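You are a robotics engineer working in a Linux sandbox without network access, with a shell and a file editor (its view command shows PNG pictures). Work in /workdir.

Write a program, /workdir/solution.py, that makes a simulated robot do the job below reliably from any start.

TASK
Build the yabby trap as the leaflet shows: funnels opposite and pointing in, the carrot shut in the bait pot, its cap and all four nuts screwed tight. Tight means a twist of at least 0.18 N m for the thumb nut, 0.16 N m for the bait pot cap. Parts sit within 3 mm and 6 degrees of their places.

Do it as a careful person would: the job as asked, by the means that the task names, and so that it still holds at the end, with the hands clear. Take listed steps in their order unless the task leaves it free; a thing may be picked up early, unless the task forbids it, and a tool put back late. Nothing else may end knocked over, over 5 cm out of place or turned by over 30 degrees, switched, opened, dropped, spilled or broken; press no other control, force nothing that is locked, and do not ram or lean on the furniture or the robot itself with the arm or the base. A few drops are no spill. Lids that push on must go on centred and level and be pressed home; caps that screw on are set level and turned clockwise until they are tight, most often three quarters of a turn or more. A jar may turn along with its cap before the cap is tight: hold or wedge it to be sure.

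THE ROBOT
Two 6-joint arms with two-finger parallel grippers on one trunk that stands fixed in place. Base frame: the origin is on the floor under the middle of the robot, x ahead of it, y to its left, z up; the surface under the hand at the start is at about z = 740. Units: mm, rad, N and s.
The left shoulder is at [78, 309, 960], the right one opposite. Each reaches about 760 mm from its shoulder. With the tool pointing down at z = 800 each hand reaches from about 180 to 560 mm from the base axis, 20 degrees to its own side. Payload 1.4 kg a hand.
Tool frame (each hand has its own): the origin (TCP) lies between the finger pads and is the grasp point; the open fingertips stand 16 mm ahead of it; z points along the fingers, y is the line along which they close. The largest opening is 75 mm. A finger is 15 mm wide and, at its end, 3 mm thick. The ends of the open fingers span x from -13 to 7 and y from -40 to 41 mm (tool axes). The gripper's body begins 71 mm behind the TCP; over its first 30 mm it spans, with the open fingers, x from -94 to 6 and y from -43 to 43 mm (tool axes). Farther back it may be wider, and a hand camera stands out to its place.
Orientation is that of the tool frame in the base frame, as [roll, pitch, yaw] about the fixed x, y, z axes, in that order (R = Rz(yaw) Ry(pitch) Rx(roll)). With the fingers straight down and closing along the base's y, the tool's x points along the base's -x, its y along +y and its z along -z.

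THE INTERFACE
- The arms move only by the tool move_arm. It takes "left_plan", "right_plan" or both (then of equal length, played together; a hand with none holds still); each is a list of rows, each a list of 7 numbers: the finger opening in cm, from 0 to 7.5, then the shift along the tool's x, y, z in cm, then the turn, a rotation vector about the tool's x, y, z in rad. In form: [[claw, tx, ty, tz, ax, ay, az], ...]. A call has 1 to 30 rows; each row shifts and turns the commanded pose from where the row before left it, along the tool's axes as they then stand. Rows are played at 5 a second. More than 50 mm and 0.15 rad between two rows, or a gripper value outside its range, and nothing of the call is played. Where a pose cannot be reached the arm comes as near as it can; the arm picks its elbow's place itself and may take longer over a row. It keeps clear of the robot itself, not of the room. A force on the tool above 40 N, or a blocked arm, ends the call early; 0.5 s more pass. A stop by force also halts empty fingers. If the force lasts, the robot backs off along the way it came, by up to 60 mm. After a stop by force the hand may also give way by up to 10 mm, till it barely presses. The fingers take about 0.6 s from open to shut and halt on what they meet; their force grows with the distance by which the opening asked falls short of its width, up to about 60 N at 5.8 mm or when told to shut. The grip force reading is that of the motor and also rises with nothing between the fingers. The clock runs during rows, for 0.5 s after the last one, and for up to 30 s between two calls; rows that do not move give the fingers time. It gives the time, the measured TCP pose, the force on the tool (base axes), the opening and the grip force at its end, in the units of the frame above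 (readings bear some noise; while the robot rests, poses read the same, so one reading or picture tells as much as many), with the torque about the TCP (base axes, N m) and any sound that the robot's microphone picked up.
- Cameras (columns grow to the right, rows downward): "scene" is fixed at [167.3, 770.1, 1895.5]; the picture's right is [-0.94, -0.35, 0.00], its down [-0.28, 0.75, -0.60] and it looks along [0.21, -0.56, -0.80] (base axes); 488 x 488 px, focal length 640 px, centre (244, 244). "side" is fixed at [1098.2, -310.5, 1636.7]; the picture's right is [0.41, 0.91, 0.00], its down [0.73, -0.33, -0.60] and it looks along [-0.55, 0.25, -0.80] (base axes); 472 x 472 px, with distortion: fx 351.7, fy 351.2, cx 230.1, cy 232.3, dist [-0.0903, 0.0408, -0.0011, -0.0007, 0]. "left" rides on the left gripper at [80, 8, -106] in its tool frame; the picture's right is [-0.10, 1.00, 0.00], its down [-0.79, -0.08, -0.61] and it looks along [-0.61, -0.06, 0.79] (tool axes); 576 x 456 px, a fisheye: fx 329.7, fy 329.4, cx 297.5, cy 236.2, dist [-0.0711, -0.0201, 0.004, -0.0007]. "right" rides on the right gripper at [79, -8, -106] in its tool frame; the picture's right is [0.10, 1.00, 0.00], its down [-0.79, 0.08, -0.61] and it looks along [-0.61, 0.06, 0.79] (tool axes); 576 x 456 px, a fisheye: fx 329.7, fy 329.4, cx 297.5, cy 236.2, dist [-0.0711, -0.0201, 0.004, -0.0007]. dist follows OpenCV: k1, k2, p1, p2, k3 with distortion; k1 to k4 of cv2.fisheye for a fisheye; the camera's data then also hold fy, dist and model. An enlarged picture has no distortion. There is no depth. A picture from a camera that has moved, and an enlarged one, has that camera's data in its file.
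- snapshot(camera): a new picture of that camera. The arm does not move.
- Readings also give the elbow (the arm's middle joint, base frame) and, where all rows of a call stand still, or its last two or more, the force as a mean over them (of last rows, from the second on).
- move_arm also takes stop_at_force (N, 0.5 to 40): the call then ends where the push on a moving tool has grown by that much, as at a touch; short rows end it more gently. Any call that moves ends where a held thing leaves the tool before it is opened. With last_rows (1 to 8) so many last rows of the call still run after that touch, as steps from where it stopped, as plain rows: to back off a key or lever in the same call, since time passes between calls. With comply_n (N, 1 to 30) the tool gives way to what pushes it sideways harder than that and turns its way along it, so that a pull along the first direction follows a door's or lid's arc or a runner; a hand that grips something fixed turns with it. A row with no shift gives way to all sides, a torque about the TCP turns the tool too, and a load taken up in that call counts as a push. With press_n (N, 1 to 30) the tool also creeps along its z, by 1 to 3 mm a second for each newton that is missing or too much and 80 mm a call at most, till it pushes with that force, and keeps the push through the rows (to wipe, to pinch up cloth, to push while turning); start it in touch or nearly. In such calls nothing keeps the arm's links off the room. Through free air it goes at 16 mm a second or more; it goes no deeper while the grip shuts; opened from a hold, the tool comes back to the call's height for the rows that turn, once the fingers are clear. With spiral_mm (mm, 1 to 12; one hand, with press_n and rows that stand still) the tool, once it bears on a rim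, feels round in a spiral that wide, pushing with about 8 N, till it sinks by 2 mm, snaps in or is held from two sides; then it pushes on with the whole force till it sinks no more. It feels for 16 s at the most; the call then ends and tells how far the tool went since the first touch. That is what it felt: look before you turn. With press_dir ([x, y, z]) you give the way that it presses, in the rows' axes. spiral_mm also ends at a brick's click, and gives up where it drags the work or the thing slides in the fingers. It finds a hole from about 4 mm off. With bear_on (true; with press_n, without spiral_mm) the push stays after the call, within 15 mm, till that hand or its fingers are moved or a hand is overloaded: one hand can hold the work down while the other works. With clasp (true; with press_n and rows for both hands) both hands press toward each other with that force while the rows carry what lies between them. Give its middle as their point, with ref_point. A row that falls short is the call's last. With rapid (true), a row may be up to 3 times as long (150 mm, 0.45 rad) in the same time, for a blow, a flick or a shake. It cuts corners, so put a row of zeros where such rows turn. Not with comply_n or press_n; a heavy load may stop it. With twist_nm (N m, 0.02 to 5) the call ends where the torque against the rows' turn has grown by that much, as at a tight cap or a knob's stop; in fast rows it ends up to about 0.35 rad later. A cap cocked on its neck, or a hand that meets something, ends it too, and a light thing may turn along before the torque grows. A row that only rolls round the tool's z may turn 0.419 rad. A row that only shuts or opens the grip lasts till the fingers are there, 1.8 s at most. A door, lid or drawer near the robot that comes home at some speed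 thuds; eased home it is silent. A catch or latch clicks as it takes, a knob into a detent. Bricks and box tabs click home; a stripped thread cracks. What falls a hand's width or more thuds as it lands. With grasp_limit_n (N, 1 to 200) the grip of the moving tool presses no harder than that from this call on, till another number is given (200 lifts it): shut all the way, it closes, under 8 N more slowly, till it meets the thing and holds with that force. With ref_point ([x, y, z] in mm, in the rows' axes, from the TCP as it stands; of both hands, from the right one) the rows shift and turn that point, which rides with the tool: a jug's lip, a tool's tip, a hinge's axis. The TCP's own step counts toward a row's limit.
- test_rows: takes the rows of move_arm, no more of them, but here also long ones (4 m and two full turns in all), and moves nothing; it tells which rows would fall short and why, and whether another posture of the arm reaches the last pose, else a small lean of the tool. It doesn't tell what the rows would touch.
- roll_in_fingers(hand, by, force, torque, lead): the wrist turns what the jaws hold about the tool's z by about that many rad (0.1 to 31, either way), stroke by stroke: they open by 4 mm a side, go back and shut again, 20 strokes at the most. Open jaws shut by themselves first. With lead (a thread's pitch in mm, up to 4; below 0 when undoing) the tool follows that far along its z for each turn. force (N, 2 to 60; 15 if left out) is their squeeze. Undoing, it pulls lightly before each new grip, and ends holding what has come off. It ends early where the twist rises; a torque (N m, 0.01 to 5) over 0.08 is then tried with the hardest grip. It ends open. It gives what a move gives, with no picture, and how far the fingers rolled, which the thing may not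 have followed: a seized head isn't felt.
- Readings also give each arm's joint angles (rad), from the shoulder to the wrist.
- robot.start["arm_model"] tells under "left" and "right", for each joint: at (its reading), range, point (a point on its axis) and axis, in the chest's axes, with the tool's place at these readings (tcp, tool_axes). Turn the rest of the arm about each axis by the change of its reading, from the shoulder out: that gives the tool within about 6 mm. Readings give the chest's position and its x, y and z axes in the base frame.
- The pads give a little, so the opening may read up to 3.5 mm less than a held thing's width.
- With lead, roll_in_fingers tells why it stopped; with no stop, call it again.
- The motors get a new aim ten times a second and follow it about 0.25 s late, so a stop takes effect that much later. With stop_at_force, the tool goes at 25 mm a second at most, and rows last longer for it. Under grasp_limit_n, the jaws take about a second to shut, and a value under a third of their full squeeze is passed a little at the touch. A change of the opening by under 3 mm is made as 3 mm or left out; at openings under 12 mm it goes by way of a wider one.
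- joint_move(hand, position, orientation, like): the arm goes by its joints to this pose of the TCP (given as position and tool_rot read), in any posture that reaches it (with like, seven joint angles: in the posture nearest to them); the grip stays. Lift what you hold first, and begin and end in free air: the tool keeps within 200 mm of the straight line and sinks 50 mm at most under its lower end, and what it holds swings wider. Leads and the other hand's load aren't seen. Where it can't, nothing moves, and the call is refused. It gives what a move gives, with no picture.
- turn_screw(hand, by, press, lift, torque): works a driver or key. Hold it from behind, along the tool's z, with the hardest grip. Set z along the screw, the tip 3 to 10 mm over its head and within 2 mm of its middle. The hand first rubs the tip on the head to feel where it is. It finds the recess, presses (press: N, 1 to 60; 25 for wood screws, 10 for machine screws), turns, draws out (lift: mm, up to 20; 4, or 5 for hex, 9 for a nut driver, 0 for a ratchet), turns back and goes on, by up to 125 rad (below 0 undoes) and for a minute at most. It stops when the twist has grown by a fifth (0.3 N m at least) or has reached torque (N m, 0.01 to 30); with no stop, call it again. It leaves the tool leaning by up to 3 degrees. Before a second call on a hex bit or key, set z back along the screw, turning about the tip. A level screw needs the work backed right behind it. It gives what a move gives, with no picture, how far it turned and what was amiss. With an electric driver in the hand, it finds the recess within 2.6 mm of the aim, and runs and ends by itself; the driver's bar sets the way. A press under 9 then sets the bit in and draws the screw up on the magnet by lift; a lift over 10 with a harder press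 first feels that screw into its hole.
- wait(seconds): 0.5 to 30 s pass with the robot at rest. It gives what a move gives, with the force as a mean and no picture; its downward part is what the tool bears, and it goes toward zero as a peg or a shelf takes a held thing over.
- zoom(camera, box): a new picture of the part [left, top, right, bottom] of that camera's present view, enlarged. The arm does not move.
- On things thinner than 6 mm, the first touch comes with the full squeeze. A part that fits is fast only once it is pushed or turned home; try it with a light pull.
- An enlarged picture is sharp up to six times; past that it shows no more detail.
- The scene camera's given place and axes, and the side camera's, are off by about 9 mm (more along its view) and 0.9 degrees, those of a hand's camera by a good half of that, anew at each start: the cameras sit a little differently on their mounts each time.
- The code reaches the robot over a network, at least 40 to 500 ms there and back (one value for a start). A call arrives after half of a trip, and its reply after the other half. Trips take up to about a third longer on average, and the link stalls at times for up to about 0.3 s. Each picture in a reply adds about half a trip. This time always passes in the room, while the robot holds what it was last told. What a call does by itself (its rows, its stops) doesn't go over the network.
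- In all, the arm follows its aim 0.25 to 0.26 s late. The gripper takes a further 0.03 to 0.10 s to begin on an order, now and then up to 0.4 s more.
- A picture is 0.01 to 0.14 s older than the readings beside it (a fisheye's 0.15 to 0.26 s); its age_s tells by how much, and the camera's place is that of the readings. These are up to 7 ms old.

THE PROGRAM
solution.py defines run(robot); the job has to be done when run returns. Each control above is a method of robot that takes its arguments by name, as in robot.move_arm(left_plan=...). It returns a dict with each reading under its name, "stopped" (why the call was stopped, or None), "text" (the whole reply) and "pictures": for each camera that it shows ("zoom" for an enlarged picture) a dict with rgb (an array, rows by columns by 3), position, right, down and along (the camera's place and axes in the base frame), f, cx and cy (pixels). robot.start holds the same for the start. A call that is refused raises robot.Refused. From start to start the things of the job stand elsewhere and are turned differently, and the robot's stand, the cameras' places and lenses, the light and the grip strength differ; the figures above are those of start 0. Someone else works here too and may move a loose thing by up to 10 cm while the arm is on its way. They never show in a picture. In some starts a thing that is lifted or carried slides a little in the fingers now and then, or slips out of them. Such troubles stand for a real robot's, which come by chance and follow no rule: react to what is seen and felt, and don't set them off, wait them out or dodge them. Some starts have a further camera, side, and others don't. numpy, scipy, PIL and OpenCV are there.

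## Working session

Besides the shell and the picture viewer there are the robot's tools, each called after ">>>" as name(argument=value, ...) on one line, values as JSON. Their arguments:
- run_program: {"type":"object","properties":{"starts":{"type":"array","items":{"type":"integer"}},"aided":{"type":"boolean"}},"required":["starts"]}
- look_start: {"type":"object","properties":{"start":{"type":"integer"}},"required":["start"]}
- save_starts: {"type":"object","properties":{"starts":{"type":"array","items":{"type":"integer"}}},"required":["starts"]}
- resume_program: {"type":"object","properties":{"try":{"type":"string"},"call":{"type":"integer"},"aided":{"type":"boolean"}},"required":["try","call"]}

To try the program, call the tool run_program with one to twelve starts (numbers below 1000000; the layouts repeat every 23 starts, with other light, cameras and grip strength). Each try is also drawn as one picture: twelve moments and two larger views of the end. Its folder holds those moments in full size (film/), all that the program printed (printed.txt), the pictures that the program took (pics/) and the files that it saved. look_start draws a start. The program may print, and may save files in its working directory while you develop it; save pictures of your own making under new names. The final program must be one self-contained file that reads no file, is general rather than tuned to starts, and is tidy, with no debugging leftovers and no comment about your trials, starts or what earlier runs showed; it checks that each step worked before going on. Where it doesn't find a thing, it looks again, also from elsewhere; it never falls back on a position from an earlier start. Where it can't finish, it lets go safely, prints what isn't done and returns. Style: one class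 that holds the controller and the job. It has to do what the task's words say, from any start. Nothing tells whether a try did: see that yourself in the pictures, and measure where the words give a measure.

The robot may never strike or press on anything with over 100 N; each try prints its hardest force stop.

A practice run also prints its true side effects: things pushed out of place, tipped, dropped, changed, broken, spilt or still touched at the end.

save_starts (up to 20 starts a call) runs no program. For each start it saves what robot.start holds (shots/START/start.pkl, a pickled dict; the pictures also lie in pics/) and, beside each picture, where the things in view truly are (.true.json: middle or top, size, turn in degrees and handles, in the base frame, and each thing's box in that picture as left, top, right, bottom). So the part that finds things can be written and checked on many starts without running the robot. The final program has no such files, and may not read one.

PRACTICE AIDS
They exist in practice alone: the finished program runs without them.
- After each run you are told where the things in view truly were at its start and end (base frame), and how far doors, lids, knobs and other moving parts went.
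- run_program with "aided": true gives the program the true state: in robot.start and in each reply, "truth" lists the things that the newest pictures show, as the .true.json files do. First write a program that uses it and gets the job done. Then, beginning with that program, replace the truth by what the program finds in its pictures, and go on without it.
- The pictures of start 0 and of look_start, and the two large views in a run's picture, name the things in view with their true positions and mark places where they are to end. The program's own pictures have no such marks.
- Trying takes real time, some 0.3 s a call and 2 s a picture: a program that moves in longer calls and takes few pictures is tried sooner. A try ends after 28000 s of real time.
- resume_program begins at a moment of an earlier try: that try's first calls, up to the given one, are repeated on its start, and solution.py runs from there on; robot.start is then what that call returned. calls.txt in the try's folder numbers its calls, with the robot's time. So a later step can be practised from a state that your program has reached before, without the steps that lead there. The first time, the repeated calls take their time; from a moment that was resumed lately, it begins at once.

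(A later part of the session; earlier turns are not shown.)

```bash
cd /workdir; cat src/c_core.py
```

```text
# ------------------------------------------------------------------ the controller

class Setback(Exception):
    """A step did not work."""


class Body:
    """A part, a camera or a piece of the robot: its pose from its parent and its states in the filter."""

    def __init__(self, kind, parent, local, index):
        self.kind, self.parent, self.local, self.index = kind, parent, local, index
        self.shape = SHAPES.get(kind)
        self.known = self.done = self.strayed = False
        self.seat = None


class TrapBuilder:
    """The controller of the two arms, what it believes about the room, and the job."""

    def __init__(self, robot):
        self.robot = robot
        self.reply = robot.start
        self.random = np.random.default_rng(1)
        self.covariance = np.zeros((0, 0))
        self.bodies, self.arms, self.cameras = [], {}, {}
        self.lenses = pictures = robot.start["pictures"]
        trunk = self.add("frame", None, shift(60, 0, 960), [0.02, 0.025, 1e-4, 2, 2, 2])
        for hand, side in SIDE.items():
            joints = self.read_joints(hand)
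            arm = SimpleNamespace(joints=joints, aim=joints.copy(), drift=np.inf, claw=75.0, gap=75.0, load=None,
                                  hold=None, way=np.zeros(6), sag=np.zeros(6), errors=JOINT_ERRORS.copy(),
                                  index=self.extend(JOINT_SPREADS.ravel()),
                                  mount=inverse(links(hand, joints)[6]) @ camera_pose(pictures[hand]))
            arm.root = self.add("frame", trunk, shift(0, 300 * side), [0.006, 0.006, 1e-4, 2.5, 2.5, 2])
            arm.tool = self.add("fingers", hand, np.eye(4), [0.002] * 3 + [1.0, 1.0, 1.5])
            self.arms[hand] = arm
            self.cameras[hand] = self.add("camera", arm.tool, arm.mount, [0.007] * 3 + [3.2, 3.2, 5.6])
        for name in set(pictures) - set(SIDE):
            self.cameras[name] = self.add("camera", None, camera_pose(pictures[name]), [0.012] * 3 + [7, 7, 14])
        self.parts = [self.add(kind, None, np.eye(4), np.ones(6)) for kind, count in KIT.items() for _ in range(count)]
        self.base, self.rack, self.leaflet = self.parts[:3]
        self.views, self.table_depth = [], None

    # -------------------------------------------------------------- what is believed

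    def extend(self, sigmas):
        """Adds states to the filter and gives their indices."""
        size = len(self.covariance)
        self.covariance = np.pad(self.covariance, (0, len(sigmas)))
        self.covariance[size:, size:] = np.diag(np.square(sigmas))
        return slice(size, size + len(sigmas))

    def add(self, kind, parent, local, sigmas):
        """A new body; its parent is another body, a hand's name or, for the room, None."""
        self.bodies.append(Body(kind, parent, local, self.extend(sigmas)))
        return self.bodies[-1]

    def rebase(self, body, parent, local, sigmas, about=np.eye(4)):
        """Believes a body anew; the sigmas hold in the axes given as a pose in the body."""
        body.parent, body.local = parent, local
        self.covariance[body.index, :] = self.covariance[:, body.index] = 0
        self.loosen(body, sigmas, about)

    def loosen(self, body, sigmas, about=np.eye(4)):
        root = adjoint(about) * sigmas
        self.covariance[body.index, body.index] += root @ root.T

    def error_terms(self, hand, joints, way):
        """What each row of JOINT_ERRORS is multiplied by (last two axes)."""
        torque = own_weight(hand, links(hand, joints))
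        return np.stack(np.broadcast_arrays(1.0, 1.0, torque, way, np.tanh(torque / 0.05)), -2)

    def joint_errors(self, hand, joints, way):
        """True minus read joint angles."""
        return (self.error_terms(hand, joints, way) * self.arms[hand].errors).sum(-2)

    def true_joints(self, hand):
        arm = self.arms[hand]
        return arm.joints + self.joint_errors(hand, arm.joints, arm.way)

    def stand(self, hand):
        """Takes poses from an arm's own reckoning into the room."""
        return self.pose(self.arms[hand].root) @ shift(-60, -300 * SIDE[hand], -960)

    def pose(self, body):
        if body is None:
            return np.eye(4)
        if isinstance(body, str):
            return self.stand(body) @ links(body, self.true_joints(body))[6]
        return self.pose(body.parent) @ body.local

    def tool(self, hand):
        return self.pose(self.arms[hand].tool)

    def rates(self, body):
        """The twist of a body (room's axes) for a change of each state."""
        if body is None:
            return np.zeros((6, len(self.covariance)))
        if isinstance(body, str):
            arm = self.arms[body]
            rates = self.rates(arm.root)
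            twists = adjoint(self.stand(body)) @ joint_twists(body, links(body, self.true_joints(body)))
            rates[:, arm.index] = np.hstack([twists * term for term in self.error_terms(body, arm.joints, arm.way)])
            return rates
        rates = self.rates(body.parent)
        rates[:, body.index] += adjoint(self.pose(body))
        return rates

    def relation(self, observer, body):
        """A body's pose from an observer, and its twist (own axes) for a change of each state."""
        pose = self.pose(body)
        return inverse(self.pose(observer)) @ pose, adjoint(inverse(pose)) @ (self.rates(body) - self.rates(observer))

    def correct(self, change):
        for arm in self.arms.values():
            arm.errors = arm.errors + change[arm.index].reshape(-1, 6)
        for body in self.bodies:
            body.local = body.local @ motion(change[body.index])

    def learn(self, observer, body, seen, information):
        """An iterated Kalman update by a measured pose of a body from an observer."""
        floor = np.diag([0.0015 ** 2] * 3 + [0.12 ** 2] * 3)
        information = np.linalg.solve(np.eye(6) + information @ floor, information)
        total = np.zeros(len(self.covariance))
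        for _ in range(3):
            pose, rates = self.relation(observer, body)
            shared = self.covariance @ rates.T
            gain = shared @ np.linalg.solve(np.eye(6) + information @ rates @ shared, information)
            change = gain @ (twist(inverse(pose) @ seen) + rates @ total) - total
            self.correct(change)
            total += change
        self.covariance -= gain @ shared.T
        self.covariance = (self.covariance + self.covariance.T) / 2

    def solids(self, leave_out=()):
        """The solids of the robot's trunk and of all parts whose places are known; those done belong to the base."""
        solids = list(TRUNK)
        for part in self.parts:
            if part.known and not part.done and part not in leave_out:
                pose = self.pose(part)
                solids += [(pose @ solid, half) for solid, half in part.shape.solids]
        return solids

    def balls(self, hand, joints, tool_balls):
        return carry_balls(self.stand(hand), arm_balls(hand, joints, tool_balls))

    # -------------------------------------------------------------- seeing

    def picture(self, camera, box=None):
        if box is None:
            picture = self.robot.snapshot(camera=camera)["pictures"][camera]
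        else:
            picture = self.robot.zoom(camera=camera, box=[float(edge) for edge in box])["pictures"]["zoom"]
        if camera in SIDE:
            self.note_joints(camera, solve(camera, camera_pose(picture) @ inverse(self.arms[camera].mount))[0])
        return dict(picture, camera=camera)

    def close_up(self, camera, points, border=10.0):
        """A picture that is enlarged to points in the room, with a border in mm."""
        lens = self.lenses[camera]
        points = carry(inverse(self.pose(self.cameras[camera])), points)
        size = np.array(lens["rgb"].shape[1::-1])
        pixels = project(lens, points).clip(0, size)
        scale = lens["f"] / length(points).min()
        side = max(np.ptp(pixels, axis=0).max() + 2 * border * scale, size[0] * scale / 5, size[0] / 6)
        if side > 0.8 * size.min():
            return self.picture(camera)
        corner = ((pixels.min(0) + pixels.max(0) - side) / 2).clip(0, size - side)
        return self.picture(camera, np.r_[corner, corner + side])

    def scenery(self, camera, body, eye):
        """What may hide a body from a camera at a pose, in that camera's axes."""
        to_camera = inverse(eye)
        if body.kind == "fingers":
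            return OPEN_VIEW
        balls = []
        for hand, arm in self.arms.items():
            in_tool = hand_balls(hand, arm.gap)
            if hand == camera:
                balls.append(carry_balls(inverse(self.cameras[hand].local), in_tool[:-len(CAMERA)]) + [0, 0, 0, 0.5])
            else:
                in_room = self.balls(hand, self.true_joints(hand), carry_balls(arm.tool.local, in_tool))
                balls.append(carry_balls(to_camera, in_room) + [0, 0, 0, 2])
        return SimpleNamespace(solids=[(to_camera @ pose, half) for pose, half in self.solids([body])],
                               balls=np.vstack(balls))

    def insight(self, hand, tool, body):
        """How much a picture that a hand takes at a pose would tell about a body."""
        eye = tool @ self.cameras[hand].local
        pose = inverse(eye) @ self.pose(body)
        edges = edge_points(self.lenses[hand], body.shape, pose, self.scenery(hand, body, eye), 12.0)
        _, normals, rates, _ = edge_pixels(self.lenses[hand], pose, edges)
        across = np.einsum("ni,nij->nj", normals, rates) * [0.01, 0.01, 0.01, 1, 1, 1]
        return np.linalg.slogdet(np.eye(6) + across.T @ across)[1]

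    def match(self, picture, body):
        """Fits a body to a picture, near where it is believed to be."""
        camera = self.cameras[picture["camera"]]
        expected, rates = self.relation(camera, body)
        spread = rates @ self.covariance @ rates.T + np.diag([1e-4 ** 2] * 3 + [0.02 ** 2] * 3)
        return fit_edges(picture, body.shape, expected, spread, self.scenery(picture["camera"], body, self.pose(camera)))

    def measure(self, picture, body, least=0.45):
        """Fits a body to a picture and, where it matches, learns from that."""
        fit = self.match(picture, body)
        if fit is None or fit.match < least or fit.surprise > 6:
            return False
        self.learn(self.cameras[picture["camera"]], body, fit.seen, fit.information)
        return True

    def track(self, picture, body, sigmas, about=np.eye(4)):
        """Measures a body that may have shifted by some sigmas or, if that fits clearly better, by much more."""
        before, best = self.covariance, (0.45, None, self.covariance)
        for factor, handicap in ((1, 0.0), (4, 1.0), (12, 1.6)):
            self.covariance = before.copy()
            self.loosen(body, np.multiply(sigmas, factor), about)
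            fit = self.match(picture, body)
            if fit is not None and fit.surprise < 6 and fit.match - handicap / fit.points ** 0.5 > best[0]:
                best = fit.match - handicap / fit.points ** 0.5, fit, self.covariance
            if best[0] > 0.72:
                break
        _, fit, self.covariance = best
        if fit is not None:
            self.learn(self.cameras[picture["camera"]], body, fit.seen, fit.information)
        return fit is not None

    def outline(self, body):
        return carry(self.pose(body), body.shape.edges[:, :2].reshape(-1, 3))

    # -------------------------------------------------------------- moving

    def read_joints(self, hand):
        roll, pitch, yaw = self.reply[hand + "_tool_rot"]
        read = shift(*self.reply[hand + "_position"]) @ spin(2, yaw) @ spin(1, pitch) @ spin(0, roll)
        return solve(hand, read)[0]

    def note_joints(self, hand, joints):
        """Takes a new reading; the farther the joints have turned, the less is known of their play."""
        arm = self.arms[hand]
        travel = np.maximum(np.abs(joints - arm.joints) - 0.001, 0)
        arm.way = np.clip(arm.way + np.sign(joints - arm.joints) * travel / 0.002, -1, 1)
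        kept = np.exp(-travel.sum() / 2 - np.minimum(travel, 0.01) * 20)
        play = np.arange(arm.index.start + 6, arm.index.start + 12)
        arm.errors[1] *= kept
        self.covariance[play, :] *= kept[:, None]
        self.covariance[:, play] *= kept
        self.covariance[play, play] += (1 - kept ** 2) * PLAY ** 2
        arm.joints = joints

    def call(self, control, **arguments):
        self.reply = getattr(self.robot, control)(**arguments)
        for hand, arm in self.arms.items():
            self.note_joints(hand, self.read_joints(hand))
            arm.gap = self.reply[hand + "_finger_gap"]
        return self.reply["stopped"]

    def check_load(self, hand, stopped):
        arm = self.arms[hand]
        if arm.load is not None and (arm.gap < 0.4 * arm.hold.width or "left the tool" in (stopped or "")):
            part, arm.load = arm.load, None
            if self.over_seat(part, 15):
                self.put_in_seat(part)
            raise self.lose(part, "slipped out of the fingers")

    def lose(self, part, how):
        """Doubts where a part is or, for a loose one, keeps it only as a hint; gives the setback to raise."""
        if part.parent in (self.rack, self.base) or self.holder(part):
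            self.loosen(part, RACKED)
        else:
            self.rebase(part, None, on_table(*self.pose(part)[:2, 3], heading(self.pose(part))), np.ones(6))
            part.known, part.strayed, part.seat = False, True, None
        return Setback(f"the {part.kind} {how}")

    def play(self, hand, aims, **options):
        """Commands a series of joint angles, one a row; gives the reason if it was stopped."""
        arm = self.arms[hand]
        aims = np.clip(aims, LOWEST - [0, 0, 0.1, 0, 0, 0], HIGHEST)
        fine = [arm.aim]
        for aim in aims:
            step = twist(inverse(links(hand, fine[-1])[6]) @ links(hand, aim)[6])
            count = int(max(length(step[:3]) / 0.13, length(step[3:]) / 44) / (3 if options.get("rapid") else 1)) + 1
            fine += list(np.linspace(fine[-1], aim, count + 1)[1:])
        poses = links(hand, fine)[6]
        steps = [twist(step) for step in inverse(poses[:-1]) @ poses[1:]]
        rows = [[float(value) for value in (arm.claw / 10, *step[3:] / 10, *step[:3])] for step in steps]
        for first in range(0, len(rows), 30):
            stopped = self.call("move_arm", **{hand + "_plan": rows[first:first + 30]}, **options)
            arm.aim, arm.drift = fine[min(first + 30, len(rows))], arm.drift + min(len(rows) - first, 30)
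            short = re.search(r"row (\d+): ([^;]*); short by ([\d.]+) mm", self.reply["text"])
            if stopped:
                arm.aim, arm.drift = arm.joints.copy(), np.inf
            elif short:
                row, stopped = first + int(short[1]), short[2]
                part = min(float(short[3]) / (length(steps[row - 1][3:]) + 0.1), 1)
                arm.aim, arm.drift = fine[row] + part * (fine[row - 1] - fine[row]), np.inf
            self.check_load(hand, stopped)
            if stopped:
                return stopped
        return None

    def get_in_step(self, hand):
        """After a stop or many rows, gives the arm its aim as a whole pose, so that both sides agree on it again."""
        arm = self.arms[hand]
        if arm.drift > 500:
            aim = links(hand, arm.aim)[6]
            angles = [math.atan2(aim[2, 1], aim[2, 2]), -math.asin(aim[2, 0]), heading(aim)]
            with contextlib.suppress(self.robot.Refused):
                if not self.call("joint_move", hand=hand, position=aim[:3, 3].tolist(), orientation=angles,
                                 like=self.reply[hand + "_joint angles"]):
                    arm.drift = 0

    def giving(self, hand, joints, force, point):
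        """How far the joints give way when a point of the tool presses with a force."""
        frames = links(hand, joints)
        rates = point_rates(joint_twists(hand, frames), carry(frames[6], [point])[..., 0, :])
        return (np.asarray(force, float)[..., None] * rates).sum(-2) / STIFFNESS

    def holding(self, hand, joints):
        """How far the aim has to lie ahead of joints that stand still with their load."""
        arm = self.arms[hand]
        if arm.load is None:
            return arm.sag
        centre = carry(arm.load.local, [arm.load.shape.balls[:, :3].mean(0)])[0]
        return arm.sag + self.giving(hand, joints, (0, 0, arm.load.shape.weight), centre)

    def follow(self, hand, path, rest=1, free=True, push=0.0, **options):
        """Follows true joint angles, commanding ahead by the joints' friction, the load and a push."""
        arm, path = self.arms[hand], np.array(path)
        ways, way, turned = [], np.zeros(6), self.true_joints(hand)
        for joints in path:
            moving = np.abs(joints - turned) > 0.002
            way, turned = np.where(moving, np.sign(joints - turned), way), np.where(moving, joints, turned)
            ways.append(way)
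        ways = np.array(ways)
        path = path - self.joint_errors(hand, path, np.where(ways == 0, arm.way, ways))
        aims = path + ways * FRICTION_LAG + self.holding(hand, path) + push
        last_turn = np.array([np.r_[0, np.flatnonzero(column != column[-1])][-1] for column in ways.T])
        far = np.abs(path[-1] - np.vstack([arm.joints, path[1:]])[last_turn, range(6)]) > 0.02
        stopped = self.play(hand, np.vstack([aims] + [aims[-1]] * rest), **options)
        if not stopped:
            arm.way = np.where(far, way, arm.way)
            if free:
                arm.sag = arm.sag + 0.3 * far * np.clip(path[-1] - arm.joints, -0.03, 0.03)
        return stopped

    def reach(self, hand, tool):
        """True joint angles for tool pose(s), and their distance from the limits."""
        return solve(hand, inverse(self.stand(hand)) @ tool @ inverse(self.arms[hand].tool.local))

    def slide(self, hand, goal, step=12.0, **options):
        """Moves the tool on a straight line, and slowly at its end."""
        start = self.tool(hand)
        way = twist(inverse(start) @ goal)
        steps = int(1.5 * max(length(way[3:]), length(way[:3]) * 200) / step) + 1
        return self.follow(hand, self.reach(hand, between(start, goal, steps, 1.7))[0], **options)

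    def grip(self, hand, claw, rows=2, **options):
        self.arms[hand].claw = claw
        return self.play(hand, [self.arms[hand].aim] * rows, **options)

    def room_check(self, hand, leave_out=(), gap=None, grasping=False):
        """A function that gives the room round the arm and its load for joint angles.

        For grasping, only the arm counts; the other will be out of the way, and the table may come near.
        The robot itself keeps the hand, as it reckons its place and as if it were wide open, off the trunk.
        """
        arm, other = self.arms[hand], OTHER[hand]
        gap = arm.gap if gap is None else gap
        load = np.zeros((0, 4))
        if arm.load is not None and not grasping:
            load = carry_balls(arm.load.local, arm.load.shape.balls)
        fine = carry_balls(arm.tool.local, np.vstack([hand_balls(hand, gap), load]))
        rough = np.vstack([rough_hand_balls(hand, gap), load[::4]])
        solids = self.solids([*leave_out, arm.load]) + [LAYER] * bool(self.missing())
        neighbour = self.balls(other, self.true_joints(other), rough_hand_balls(other, self.arms[other].gap))

        def room(joints):
            own = self.balls(hand, joints, fine)
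            height = (own[..., 2] - own[..., 3]).min(-1) - TABLE
            if grasping:
                reckoned = links(hand, joints - self.joint_errors(hand, joints, 0.0))[6]
                off_trunk = room_between(TRUNK, carry_balls(reckoned, hand_balls(hand, 75)), 50.0) - 5
                return np.min([room_between(solids, own), 8 * (height - 1.5), off_trunk], 0)
            return np.min([room_between(solids, own), height, room_to_balls(neighbour, self.balls(hand, joints, rough))], 0)
        return room

    def route(self, hand, goal):
        """Corners of a free way in joint space (a lazily checked road map), or None."""
        room, ends = self.room_check(hand), np.array([self.true_joints(hand), goal])
        at_ends = room(ends)
        if at_ends[1] < -8:
            return None

        def free(start, end, wanted):
            points = np.linspace(start, end, int(length((end - start) * LEVERS) / 16) + 3)
            needed = (at_ends - 1 + wanted ** 2 / 6000 * length((points[:, None] - ends) * LEVERS)).min(1)
            return (room(points) >= np.minimum(needed, wanted)).all()

        def tighten(corners):
            for part, k in itertools.product((0.5, 0.5, 0.3), range(1, len(corners) - 1)):
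                nearer = corners[k] + part * ((corners[k - 1] + corners[k + 1]) / 2 - corners[k])
                if free(corners[k - 1], nearer, 28) and free(nearer, corners[k + 1], 28):
                    corners[k] = nearer
            return corners

        for wanted in (28, 20, 12, 7):
            if free(*ends, wanted):
                return ends
            nodes = ends[0] + (ends[1] - ends[0]) * self.random.uniform(-0.2, 1.2, (90, 1)).clip(0, 1)
            lifted = shift(z=self.random.uniform(30, 190, 60)) @ links(hand, nodes[:60])[6]
            nodes[:60] = solve(hand, lifted)[0]
            scatter = self.random.normal([0, -0.2, 0, 0, 0, 0], [0.2, 0.25, 0.3, 0.35, 0.25, 0.3], (90, 6))
            nodes = (nodes + scatter * np.linspace(0, 1.1, 90)[:, None] ** 2).clip(LOWEST + 0.1, HIGHEST - 0.05)
            over_ends, margin = solve(hand, shift(z=[[60], [100]]) @ links(hand, ends)[6])
            nodes = np.vstack([nodes, over_ends[margin > 0.05]])
            nodes = np.vstack([ends, nodes[room(nodes) > wanted]])
            cost, checked = length((nodes[:, None] - nodes) * LEVERS) ** 1.2 + 100, set()
            for _ in range(200):
                before, way = dijkstra(cost, indices=1, return_predecessors=True)[1], [0]
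                while way[-1] > 1 or len(way) == 1:
                    way.append(before[way[-1]])
                if way[-1] < 0:
                    break
                for edge in set(zip(way, way[1:])) - checked:
                    if not free(*nodes[list(edge)], wanted):
                        cost[edge] = cost[edge[::-1]] = 0
                        break
                    checked.add(edge)
                else:
                    return tighten(nodes[way])
        return None

    def travel(self, hand, goal):
        """Moves the tool to a pose by a free way; tells whether there is one."""
        self.get_in_step(hand)
        joints, margin = self.reach(hand, goal)
        corners = self.route(hand, joints) if margin > 0 else None
        if corners is None:
            return False
        path = []
        for start, end in zip(corners, corners[1:]):
            tools = links(hand, np.linspace(start, end, 8))[6]
            way = np.sum([length(twist(step).reshape(2, 3)) for step in inverse(tools[:-1]) @ tools[1:]], 0)
            parts = np.linspace(0, 1, int(max(way[0] / 0.1, way[1] / 30)) + 4)[1:]
            path += list(start + (end - start) * (parts - 0.11 * np.sin(2 * PI * parts))[:, None])
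        if self.follow(hand, path) or length((self.tool(hand) - goal)[:3, 3]) > 35:
            self.arms[hand].aim, self.arms[hand].drift = self.arms[hand].joints.copy(), np.inf
            raise Setback(f"the {hand} arm was stopped on its way")
        return True

    def viewpoints(self, hand, target, distances):
        """Free tool poses, drawn at random, from which a hand's camera has a point in the clear part of its picture."""
        lows, highs = np.transpose([distances, (0.1, 1.35), (-2.6, 2.6), (-0.7, 0.7), (-0.4, 0.4), (0.15, 0.5)])
        distance, slope, bearing, roll, aside, ahead = self.random.uniform(lows, highs, (12000, 6)).T
        eyes = shift(*target) @ spin(2, bearing) @ spin(1, slope) @ shift(-distance) @ spin(0, roll) @ spin(2, aside)
        tools = eyes @ spin(1, ahead - PI / 2) @ DOWN @ shift(*-self.arms[hand].mount[:3, 3])
        joints, margin = self.reach(hand, tools)
        good = np.flatnonzero((margin > 0.1) & (np.abs(joints[:, 4] - PI / 2) < 0.8) & (out_from(hand, tools) < 480))[:400]
        good = good[self.room_check(hand, gap=75)(joints[good]) > 20]
        return tools[good], joints[good]
```

```bash
cd /workdir; cat tools/dev.py; cat tools/full.py; cat /tmp/seg.sh; cat /tmp/x5.py; ls runs | tail -30
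```

```text
"""development wrapper: logging, overlays, truth"""
import sys,os,pickle,time,copy,functools,traceback
import trap
trap.cv2.setNumThreads(1)
from trap import *
np.set_printoptions(precision=1,suppress=True,linewidth=220)
KIND={'yabby trap base':'base','corner post':'post','mesh wall':'mesh wall','funnel wall':'funnel wall','carrot chunk':'carrot','top rim':'rim','thumb nut':'nut','bait pot cap':'cap'}
def overlay(picture,fit,s=1):
    im=np.ascontiguousarray(picture['rgb']).copy()
    if s!=1: im=cv2.resize(im,None,fx=s,fy=s,interpolation=cv2.INTER_CUBIC)
    if fit is not None:
        for u,a in zip(fit.pixels,fit.agrees):
            cv2.circle(im,(int((u[0]+.5)*s*8-4),int((u[1]+.5)*s*8-4)),10,(0,255,0) if a>.4 else (255,0,255),-1,cv2.LINE_AA,3)
    return im
_fit=trap.fit_edges
LAST={}
def logged_fit(picture,model,expected,spread,scenery):
    t=time.process_time(); fit=_fit(picture,model,expected,spread,scenery); LAST.update(fit=fit,expected=expected,spread=spread,scenery=scenery,t=time.process_time()-t); return fit
trap.fit_edges=logged_fit
LOG=[None]
def brief(v):
    if isinstance(v,Body): return v.kind+'@%d,%d'%tuple(ME[0].pose(v)[:2,3])
    if isinstance(v,np.ndarray):
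        if v.shape==(4,4): return 'P(%.0f %.0f %.0f y%.0f t%.0f)'%(*v[:3,3],np.degrees(heading(v)),np.degrees(np.arccos(min(1,abs(v[2,2])))))
        return str(v.ravel()) if v.size<=12 else 'A%s'%(v.shape,)
    if isinstance(v,SimpleNamespace):
        if hasattr(v,'grasp'): return 'choice(%s tilt %.0f at %s goal %s cost %.2f)'%(v.hand,np.degrees(np.arccos(-v.grasp[2,2])),v.grasp[:3,3],brief(getattr(v,'goal',None)),getattr(v,'cost',0))
        return 'ns'
    if isinstance(v,(list,tuple)): return '['+' '.join(map(brief,v))+']'
    if isinstance(v,float): return '%.2f'%v
    if callable(v): return v.__name__
    return str(v)
ME=[None]
class Dev(TrapBuilder):
    drop_in=None; nfit=0; ncall=0; dump=True; depth=0; saving=True; check=True
    def __init__(s,robot):
        ME[0]=s; super().__init__(robot)
    def log(s,*a):
        if LOG[0] is None: LOG[0]=open('log.txt','w',buffering=1)
        print('%4d %4.0f'%(s.ncall,s.reply['time']),' '*s.depth,*a,file=LOG[0])
    def call(s,control,**k):
        s.ncall+=1; key=[n for n in k if n.endswith('_plan') and s.arms[n[:-5]].load is not None]
        if s.drop_in is not None and key and len(k[key[0]])>s.drop_in:
            h=key[0][:-5]; rows=(k[key[0]]+[[0]*7]*3)[:s.drop_in+3]
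            rows=[[min(7.5,s.arms[h].gap/10+1.2) if i>=s.drop_in else row[0],*row[1:]] for i,row in enumerate(rows)]
            super().call(control,**{key[0]:rows+[[rows[-1][0]]+[0]*6]*2}); s.ncall+=1
            super().call(control,**{key[0]:[[0]*7]*2}); s.drop_in=None; r='INJECTED the held thing left the tool'
        else:
            if s.drop_in is not None and key: s.drop_in-=len(k[key[0]])
            r=super().call(control,**k)
        if r: s.log('STOPPED',control,r)
        extra=[l for l in s.reply['text'].split('\n') if l and not l.startswith(('left','right','chest','time'))]
        extra=[l for l in extra if not l.startswith(('stops so far','stopped in'))]+[l for l in s.reply['text'].split('\n') if 'reach' in l and l not in extra]
        if extra: s.log('TEXT',*extra)
        return r
    def picture(s,camera,box=None):
        s.ncall+=1; p=super().picture(camera,box); p['n']=s.ncall; return p
    def match(s,picture,body):
        fit=super().match(picture,body); s.nfit+=1
        txt='none' if fit is None else 'match %.2f level %.2f n %d surprise %.1f stout %.1f move %s'%(fit.match,fit.level_match,fit.points,fit.surprise,fit.stout,twist(inverse(LAST['expected'])@fit.pose)*[57.3,57.3,57.3,1,1,1])
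        s.log('fit %d %s %s %s%s'%(s.nfit,picture['camera'],body.kind,txt,' LOW' if fit is not None and (fit.match<.45 or fit.surprise>6) else ''))
        if s.dump:
            os.makedirs('fits',exist_ok=True); h=picture['camera']; n=picture.get('n',0)
            if not os.path.exists('fits/p%d%s.pkl'%(n,h)):
                pic={k:v for k,v in picture.items() if k not in('features','rgb')}; pic['jpg']=cv2.imencode('.jpg',np.ascontiguousarray(picture['rgb']),[1,93,cv2.IMWRITE_JPEG_SAMPLING_FACTOR,cv2.IMWRITE_JPEG_SAMPLING_FACTOR_444])[1]
                pickle.dump(pic,open('fits/p%d%s.pkl'%(n,h),'wb'))
            pickle.dump(dict(pic='p%d%s'%(n,h),kind=body.kind,built=[(p.kind,p.seat) for p in s.parts if p.done],camera=s.pose(s.cameras[h]),world=s.pose(body),**LAST),open('fits/%d.pkl'%s.nfit,'wb'))
        return fit
    def show(s,h,tag=''):
        a=s.arms[h]; r=s.reply
        s.log(tag,h[0],'tcp',s.tool(h)[:3,3],'lag',np.round((a.aim-a.joints)*1000).astype(int),'F',r[h+'_force'],'T',r[h+'_ft_torque'],'gap',r[h+'_finger_gap'],r[h+'_grip_force'])
    def follow(s,hand,path,*a,**k):
        r=super().follow(hand,path,*a,**k)
        if not k.get('free',True): s.show(hand,'pushed miss %s'%(links(hand,s.true_joints(hand))[6]-links(hand,np.array(path)[-1])[6])[:3,3])
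        return r
    def grip(s,hand,claw,*a,**k):
        r=super().grip(hand,claw,*a,**k); s.show(hand,'grip %.0f'%claw); return r
    def survey(s):
        if s.table_depth is None: super().survey()
    def persist(s,step,*a):
        r=super().persist(step,*a)
        if s.saving: s.save('s%d'%s.ncall)
        return r
    def state(s):
        for h,a in s.arms.items(): s.log(h,'root',twist(shift(-60,-300*SIDE[h],-960)@s.pose(a.root))*[1e3,1e3,1e3,1,1,1],'off',a.errors[0]*1000,'flex',a.errors[2]*1000,'back',a.errors[3]*1000,'sag',a.sag*1000,'tool',twist(a.tool.local)*[1e3,1e3,1e3,1,1,1],'mount',twist(inverse(a.mount)@s.cameras[h].local)*[1e3,1e3,1e3,1,1,1])
    def beliefs(s):
        out=[]
        for p in s.parts:
            e=p.shape.edges[:,:2].reshape(-1,3); c=carry(s.pose(p),[(e.min(0)+e.max(0))/2])[0]
            out.append((p.kind,p.known,c.tolist(),float(np.degrees(heading(s.pose(p))))))
        return out
    def save(s,name='state'):
        d={k:v for k,v in s.__dict__.items() if k not in('robot',)}; d['reply']={k:v for k,v in s.reply.items() if k!='pictures'}
        d['lenses']={c:{k:v for k,v in p.items() if k!='features'} for c,p in s.lenses.items()}; d['beliefs_']=s.beliefs()
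        pickle.dump(d,open(name+'.pkl','wb')); s.log('SAVED',name); s.state()
    @classmethod
    def load(cls,robot,path):
        s=cls.__new__(cls); s.__dict__.update(pickle.load(open(path,'rb'))); s.robot=robot; ME[0]=s; s.depth=0
        for b in s.bodies: b.shape=SHAPES.get(b.kind)
        for p in s.parts:
            if p.done and p.kind!='carrot': s.base.shape=joined(s.base.shape,p.shape,shift(z=-SEATS[p.kind].sinks)@p.seat)
        return s
def wrap_method(name):
    def method(s,*a,**k):
        s.log('>',name,*map(brief,a),*['%s=%s'%(n,brief(v)) for n,v in k.items()]); s.depth+=1; t=time.process_time()
        try: r=getattr(super(Dev,s),name)(*a,**k)
        except Setback as e:
            s.depth-=1; s.log('<',name,'SETBACK',e); raise
        s.depth-=1; t=time.process_time()-t
        if r is not None or t>3: s.log('<',name,brief(r),'cpu %.0f'%t if t>3 else '')
        return r
    method.__name__=name; setattr(Dev,name,method)
for name in 'look look_out search confirm calibrate rest go view take release put_down set_aside plan_haul haul hand_over wiggle aim_at lower insert stands_twist screw height_over_seat place_base draw_rim_nearer fetch mount recover put_away recheck lose tap_in thread_on rock_in turn_over press_again seek_wall'.split():
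    if hasattr(TrapBuilder,name): wrap_method(name)
def load_fit(run,n):
    d=pickle.load(open(f'{run}/fits/{n}.pkl','rb'))
    if isinstance(d['pic'],str): d['pic']=pickle.load(open(f"{run}/fits/{d['pic']}.pkl",'rb'))
    d['pic']['rgb']=cv2.imdecode(d['pic']['jpg'],1); return d
import sys; sys.path.insert(0,'/workdir/tools')
from dev import *
def run(robot):
    s=Dev(robot); s.build(); print(s.ncall, 'calls', round(s.reply['time']), 's; cpu', round(time.process_time()))
#!/bin/bash
# run from to
f=$(ls -d /workdir/runs/*start$1 | tail -1)/log.txt; awk -v a=$2 -v b=$3 '$1>=a && $1<=b' $f | grep -v "< wiggle\|> wiggle.*) 0$\| root \[" | sed 's/  */ /g; s/level [0-9.]* //; s/pushed miss/pm/; s/ T \[[^]]*\]//' | cut -c1-${4:-150}
import re,glob,sys,collections
rows=[]
for f in sorted(glob.glob('/workdir/runs/04[13-9]*/log.txt'))if len(sys.argv)<2 else sorted(glob.glob('/workdir/runs/%s*/log.txt'%sys.argv[1])):
    cur=None; tilt=None
    for l in open(f):
        m=re.search(r'> take (\w+)[^@]*@.* choice\((\w+) tilt (\d+).*goal P\((-?\d+) (-?\d+)',l)
        if m: kind,hand,tilt,gx,gy=m.groups()
        if '> insert' in l: cur=dict(run=f.split('/')[3][:3]+'_'+f.split('/')[3][-3:],kind=kind,hand=hand[0],tilt=int(tilt),at=(int(gx),int(gy)),taps=0,tries=0,ms=[],bad=0,call=int(l.split()[0])); rows.append(cur)
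        if cur is None: continue
        if re.search(r'> wiggle .*\) 0$',l.strip()): cur['taps']+=1
        if re.search('> (tap_in|rock_in|thread_on)',l): cur['tries']+=1
        m=re.search(r'fit \d+ (left|right) %s match ([\d.]+)'%cur['kind'],l)
        if m and not cur['tries']: cur['ms'].append(float(m[2]))
        if 'SETBACK' in l: cur['bad']=l.split('SETBACK')[1].strip(); cur=None
        elif '> mount' in l: cur=None
import numpy as np
for kind in ('nut','post','cap'):
    for t in sorted({r['tilt'] for r in rows if r['kind']==kind}):
        R=[r for r in rows if r['kind']==kind and r['tilt']==t]
        print(kind,t,'n',len(R),'match %.2f'%np.mean([r['ms'][-1] for r in R if r['ms']]),'taps',[r['taps'] if kind!='cap' else r['tries'] for r in R],'bad',sum(bool(r['bad']) for r in R))
for r in rows:
    if r['bad'] or r['tries']>1: print({k:v for k,v in r.items() if k!='ms'},r['ms'][-1:])
041_start329
041_start330
041_start331
041_start345
041_start346
041_start348
041_start349
041_start362
041_start363
041_start367
042_start299
042_start300
042_start301
042_start303
042_start305
042_start307
042_start310
042_start311
043_start332
043_start333
043_start334
043_start335
043_start336
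043_start337
043_start338
043_start339
043_start340
043_start341
043_start342
043_start343
```

```bash
cd /workdir; grep -n "def nut_shape" -B2 -A22 src/a_geometry.py; grep -n '"nut"' src/a_geometry.py src/b_vision.py; grep -n "^ROD\|^POST_TOP\|^SLIDE\|^NUDGE\|^STRAY\|^PAD\|^STIFF\|^FRICTION\|^UPRIGHT_REACH\|^TILTS\|^ON_ROD\|^RACKED\|^PLAY" src/*.py
```

```text
src/a_geometry.py:403:          "nut": round_shape(((13.1, 2.4), (13.1, 12.4)), "brass", 0.4),
src/a_geometry.py:406:KIT = {"base": 1, "rack": 1, "leaflet": 1, "rim": 1, "cap": 1, "carrot": 1, "nut": 4, "post": 4,
src/a_geometry.py:408:ROUND = ("nut", "cap", "carrot")
src/a_geometry.py:514:HOLDS = {"nut": hold(grasps([(0, 10, 0), (0, 12.2, 0.3)], ALL_ROUND, TILTS, 0), 24, 48, 35),
src/a_geometry.py:535:         "rim": seats(MIDDLE, POST_TOP, BOTH_WAYS, ROD_TOP), "nut": seats(CORNERS, 135.5, ALL_ROUND, ROD_TOP, 5.5)}
src/a_geometry.py:536:THREADS = {"nut": SimpleNamespace(pitch=1.0, tight=360.0, grasp=grasps([(0, 11.5, 0)], [0], [0], 0)[0][0]),
src/b_vision.py:233:         "cap": mark("orange", 12, 52, 0.65), "carrot": mark("orange", 24, 29, 0.65), "nut": mark("brass", 7, 26, 0.6),
src/a_geometry.py:108:STIFFNESS = np.array([80.0, 80.0, 80.0, 10.0, 10.0, 10.0]) * 1000
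src/a_geometry.py:109:FRICTION_LAG = np.array([5.0, 10.5, 5.0, 5.0, 6.0, 5.5]) / 1000
src/a_geometry.py:111:PLAY = 0.0011
src/a_geometry.py:244:ROD_SPAN, ROD_TOP, POST_HEIGHT, WALL_LENGTH, WALL_HEIGHT = 112.0, 142.0, 112.0, 210.0, 105.0
src/a_geometry.py:246:POST_TOP = SOCKET_FLOOR + POST_HEIGHT
src/a_geometry.py:467:PAD = np.array([[1.0, 0.0, 9.0]])
src/a_geometry.py:469:UPRIGHT_REACH = 438.0
src/a_geometry.py:470:SLIDE = (0.01, 0.03, 0.01, 1.0, 0.1, 2.0)  # sigmas of a part's creep in the fingers
src/a_geometry.py:471:NUDGE = (0, 0, 0.002, 0.5, 0.5, 0)  # sigmas of the base's creep on the table
src/a_geometry.py:472:STRAY = (0.001, 0.001, 0.002, 0.4, 0.4, 0.15)  # sigmas of what the filter may miss about a standing part
src/a_geometry.py:473:ON_ROD = (0.004, 0.004, 0.26, 0.5, 0.5, 3.5)  # sigmas of a post that may not be in its socket
src/a_geometry.py:474:RACKED = (0.04, 0.002, 0.006, 2, 1.5, 0.7)  # sigmas of a wall's place in its slot of the rack
src/a_geometry.py:477:TILTS = np.radians([0, 10, 20, 30, 37, 44, 50])
```

```bash
cd /workdir; sed -n 236,412p src/a_geometry.py
```

```text
def arm_balls(hand, joints, tool_balls):
    frames = links(hand, joints)
    return np.concatenate([carry_balls(frames[link], balls) for link, balls in ARM + ((6, tool_balls),)], -2)


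# ------------------------------------------------------------------ shapes of the parts

SLABS = np.array([[1, 0, 0], [0, 1, 0], [0, 0, 1], [0.7071, 0.7071, 0], [0.7071, -0.7071, 0]])
ROD_SPAN, ROD_TOP, POST_HEIGHT, WALL_LENGTH, WALL_HEIGHT = 112.0, 142.0, 112.0, 210.0, 105.0
POT_TOP, SOCKET_FLOOR, SOCKET_DEPTH, RIM_THICKNESS, GRIP_HEIGHT = 46.2, 10.0, 6.0, 6.5, 36.0
POST_TOP = SOCKET_FLOOR + POST_HEIGHT
QUARTERS = spin(2, np.arange(4) * PI / 2)
CORNERS = QUARTERS @ shift(ROD_SPAN, ROD_SPAN)
SLOTS = QUARTERS @ shift(0, -ROD_SPAN, 16)
RACK_SLOTS = shift(0, np.array([-79.0, -25.0, 29.0, 83.0]), 8) @ spin(0, 0.04)


def block(low, high, pose=np.eye(4)):
    """A solid: its pose, and its half widths across the five SLABS."""
    half = np.subtract(high, low) / 2
    return pose @ shift(*np.add(low, half)), np.r_[half, [(half[0] + half[1]) * 0.7071] * 2]


def drum(radius, bottom, top, pose=np.eye(4)):
    return pose @ shift(z=(bottom + top) / 2), np.array([radius, radius, (top - bottom) / 2, radius, radius])


def circle(radius, count=24):
    angles = np.arange(count) * 2 * PI / count
    return np.c_[np.cos(angles), np.sin(angles)] * radius * (1 + (PI / count) ** 2 / 3)


def rectangle(half_x, half_y=None):
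    return np.array([[1, 1], [-1, 1], [-1, -1], [1, -1]]) * [half_x, half_y or half_x]


def prism(outline, bottom, top, pose=np.eye(4), creases="", parts="tbv"):
    """Edges of a prism whose outline has the material on its left.

    An edge is five rows: its two ends, the normals of its two faces, and whether it also shows
    between two lit faces.  The letters name the top, the bottom and the upright edges.
    """
    edges, count = [], len(outline)
    along = np.roll(outline, -1, 0) - outline
    normals = np.c_[along[:, 1], -along[:, 0], np.zeros(count)] / length(along)[:, None]
    for i in range(count):
        here, there = outline[i], outline[(i + 1) % count]
        for part, start, end, face in (("t", (*here, top), (*there, top), (0, 0, 1)),
                                       ("b", (*here, bottom), (*there, bottom), (0, 0, -1)),
                                       ("v", (*here, bottom), (*here, top), normals[i - 1])):
            hollow = part == "v" and np.cross(normals[i - 1], normals[i])[2] < 0
            if part in parts and not hollow:
                edges.append([*carry(pose, [start, end]), pose[:3, :3] @ normals[i], pose[:3, :3] @ face,
                              [part in creases] * 3])
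    return edges


def shape(edges, solids, colour=None, weight=0.0, leading=((0, 0, 0),)):
    """The model of a part: edges to see it by, solids and balls that fill it, and the points that enter first."""
    balls = []
    for pose, half in solids:
        radius = min(max(half[:3].min(), 7.0), 14.0)
        axes = [np.linspace(-span, span, int(span / radius + 1.9)) for span in np.maximum(half[:3] - radius, 0)]
        centres = carry(pose, list(itertools.product(*axes)))
        balls.append(np.c_[centres, np.full(len(centres), radius)])
    return SimpleNamespace(edges=np.array(edges, float), solids=solids, colour=colour, weight=weight,
                           leading=np.array(leading, float),
                           balls=np.vstack(balls) if balls else np.zeros((0, 4)))


def joined(whole, part, pose):
    """A shape with another one added at a pose."""
    edges = part.edges.copy()
    edges[:, :2], edges[:, 2:4] = carry(pose, edges[:, :2]), edges[:, 2:4] @ pose[:3, :3].T
    solids = whole.solids + [(pose @ solid, half) for solid, half in part.solids]
    return shape(np.vstack([whole.edges, edges]), solids)


def base_shape():
    edges = (prism(rectangle(127), 0, 16, creases="t") + prism(rectangle(100)[::-1], 6, 16, creases="t", parts="t")
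             + prism(circle(21.6), 22, POT_TOP, parts="tv")
             + prism(circle(17.6)[::-1], 6, POT_TOP, creases="t", parts="t"))
    solids = [drum(21.6, 0, POT_TOP), block((-100, -100, 0), (100, 100, 6))]
    for quarter, corner in zip(QUARTERS, CORNERS):
        edges += prism(circle(3, 12), 22, ROD_TOP - 1, corner, parts="v")
        edges += prism(circle(2, 8), 0, ROD_TOP, corner, creases="t", parts="t")
        solids += [block((100, -127, 0), (127, 127, 16), quarter), drum(3, 16, ROD_TOP, corner)]
    return shape(edges, solids)


def post_shape():
    face = [(11, -2.5, 0), (6, -2.5, 0), (6, 2.5, 0), (11, 2.5, 0), (11, 11, 0)]
    outline = carry(QUARTERS, face).reshape(-1, 3)[:, :2]
    edges = (prism(outline, 0, POST_HEIGHT, creases="tb")
             + prism(rectangle(3.5)[::-1], 0, POST_HEIGHT, creases="tb", parts="tb"))
    return shape(edges, [block((-11, -11, 0), (11, 11, POST_HEIGHT))], weight=1.0)


def wall_shape(funnel):
    solids = [block((-WALL_LENGTH / 2, -2, 0), (WALL_LENGTH / 2, 2, WALL_HEIGHT))]
    if funnel:
        solids.append(drum(35, 0, 20, shift(z=WALL_HEIGHT / 2) @ spin(0, -PI / 2)))
    return shape(prism(rectangle(WALL_LENGTH / 2, 1.75), 0, WALL_HEIGHT), solids, "green", 0.5,
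                 [(end * WALL_LENGTH / 2, 0, 0) for end in (-1, 1)])


def rack_shape():
    """The rack, which is seen by the four walls that stand in it."""
    edges = [edge for slot in RACK_SLOTS for edge in prism(rectangle(WALL_LENGTH / 2, 1.75), 0, WALL_HEIGHT, slot)]
    solids = [block((-85, -102, 0), (85, 106, 8))] + [block((x, -95, 8), (x + 20, 99, 28)) for x in (-82, 62)]
    return shape(edges, solids, "green")


def rim_shape():
    along_x = shift(z=GRIP_HEIGHT) @ spin(1, PI / 2)
    edges = prism(rectangle(125), 0, RIM_THICKNESS) + prism(rectangle(99)[::-1], 0, RIM_THICKNESS)
    solids = [drum(13, -28, 28, along_x), drum(3, -108, 108, along_x)]
    for quarter in QUARTERS:
        solids.append(block((99, -125, 0), (125, 125, RIM_THICKNESS), quarter))
    solids += [drum(4, RIM_THICKNESS, GRIP_HEIGHT, shift(x)) for x in (-109, 109)]
    return shape(edges, solids, None, 2.0, CORNERS[:, :3, 3])


def leaflet_shape():
    """A board of the size A3 that leans back on its foot."""
    lean = spin(1, PI / 6)
    return shape(prism(rectangle(1, 210), 0, 297, lean),
                 [block((-1, -210, 0), (3, 210, 297), lean), block((0, -210, 0), (190, 210, 1))])


def lathe(profile, pose=np.eye(4), count=36):
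    """Outline edges of a convex body turned from (radius, height) pairs that rise."""
    profile = np.array([(0, profile[0][1]), *profile, (0, profile[-1][1])], float)
    slope = np.diff(profile, axis=0)
    normals = np.c_[slope[:, 1], np.zeros(len(slope)), -slope[:, 0]] / length(slope)[:, None]
    corners = np.c_[profile[:, 0] * (1 + (PI / count) ** 2 / 3), np.zeros(len(profile)), profile[:, 1]]
    edges, none = [], np.zeros(3)
    for k in range(count):
        before, here, middle, there = pose @ spin(2, (k + np.array([-0.5, 0, 0.5, 1])) * 2 * PI / count)
        points, faces = carry(here, corners), normals @ middle[:3, :3].T
        for i in range(1, len(profile) - 1):
            edges.append([points[i], carry(there, corners)[i], faces[i - 1], faces[i], none])
            if i < len(profile) - 2:
                edges.append([points[i], points[i + 1], before[:3, :3] @ normals[i], faces[i], none])
    return edges


def round_shape(profile, colour, weight):
    radius, height = np.max(profile, 0)
    return shape(lathe(profile), [drum(radius, 0, height)], colour, weight)


def fingers_shape(gap):
    """The outlines of the two fingers as the hand's own camera sees them."""
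    edges = []
    for side in (-1, 1):
        outer = np.c_[7.87 + (16 - FINGER_Z) * 0.011, gap / 2 + FINGER_THICKNESS, FINGER_Z]
        inner = np.array([[-50, gap / 2 + 1.94, -33.2], [-5.36, gap / 2 - 0.81, 14.9], [7.87, gap / 2 - 0.81, 14.9]])
        for line, outward in ((outer, side), (inner, -side)):
            line = line * [1, side, 1]
            edges += [[start, end, (-1, outward * 0.01, 1), (1, 0, -1), (1, 1, 1)] for start, end in zip(line, line[1:])]
    return shape(edges, [])


SHAPES = {"base": base_shape(), "post": post_shape(), "mesh wall": wall_shape(False),
          "funnel wall": wall_shape(True), "rack": rack_shape(), "rim": rim_shape(), "leaflet": leaflet_shape(),
          "fingers": fingers_shape(75),
          "nut": round_shape(((13.1, 2.4), (13.1, 12.4)), "brass", 0.4),
          "cap": round_shape(((25.9, 0), (25.9, 22.7), (24.2, 24.4)), "orange", 0.2),
          "carrot": round_shape(((13.0, 0), (14.6, 9.4), (14.5, 47.5), (13.6, 48.6)), "orange", 0.3)}
KIT = {"base": 1, "rack": 1, "leaflet": 1, "rim": 1, "cap": 1, "carrot": 1, "nut": 4, "post": 4,
       "mesh wall": 2, "funnel wall": 2}
ROUND = ("nut", "cap", "carrot")
# Half width and half height of the parts that can topple, and the tilts from which they fall back upright.
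TOPPLING = {"carrot": (14.5, 24.3, (0, 0.17)), "post": (11.0, POST_HEIGHT / 2, (0, 0.08))}
TRUNK = (block((-70, -440, 770), (160, 440, 862)), drum(45, 860, 1900),
         drum(62, 860, 990, shift(60, 300)), drum(62, 860, 990, shift(60, -300)))
```

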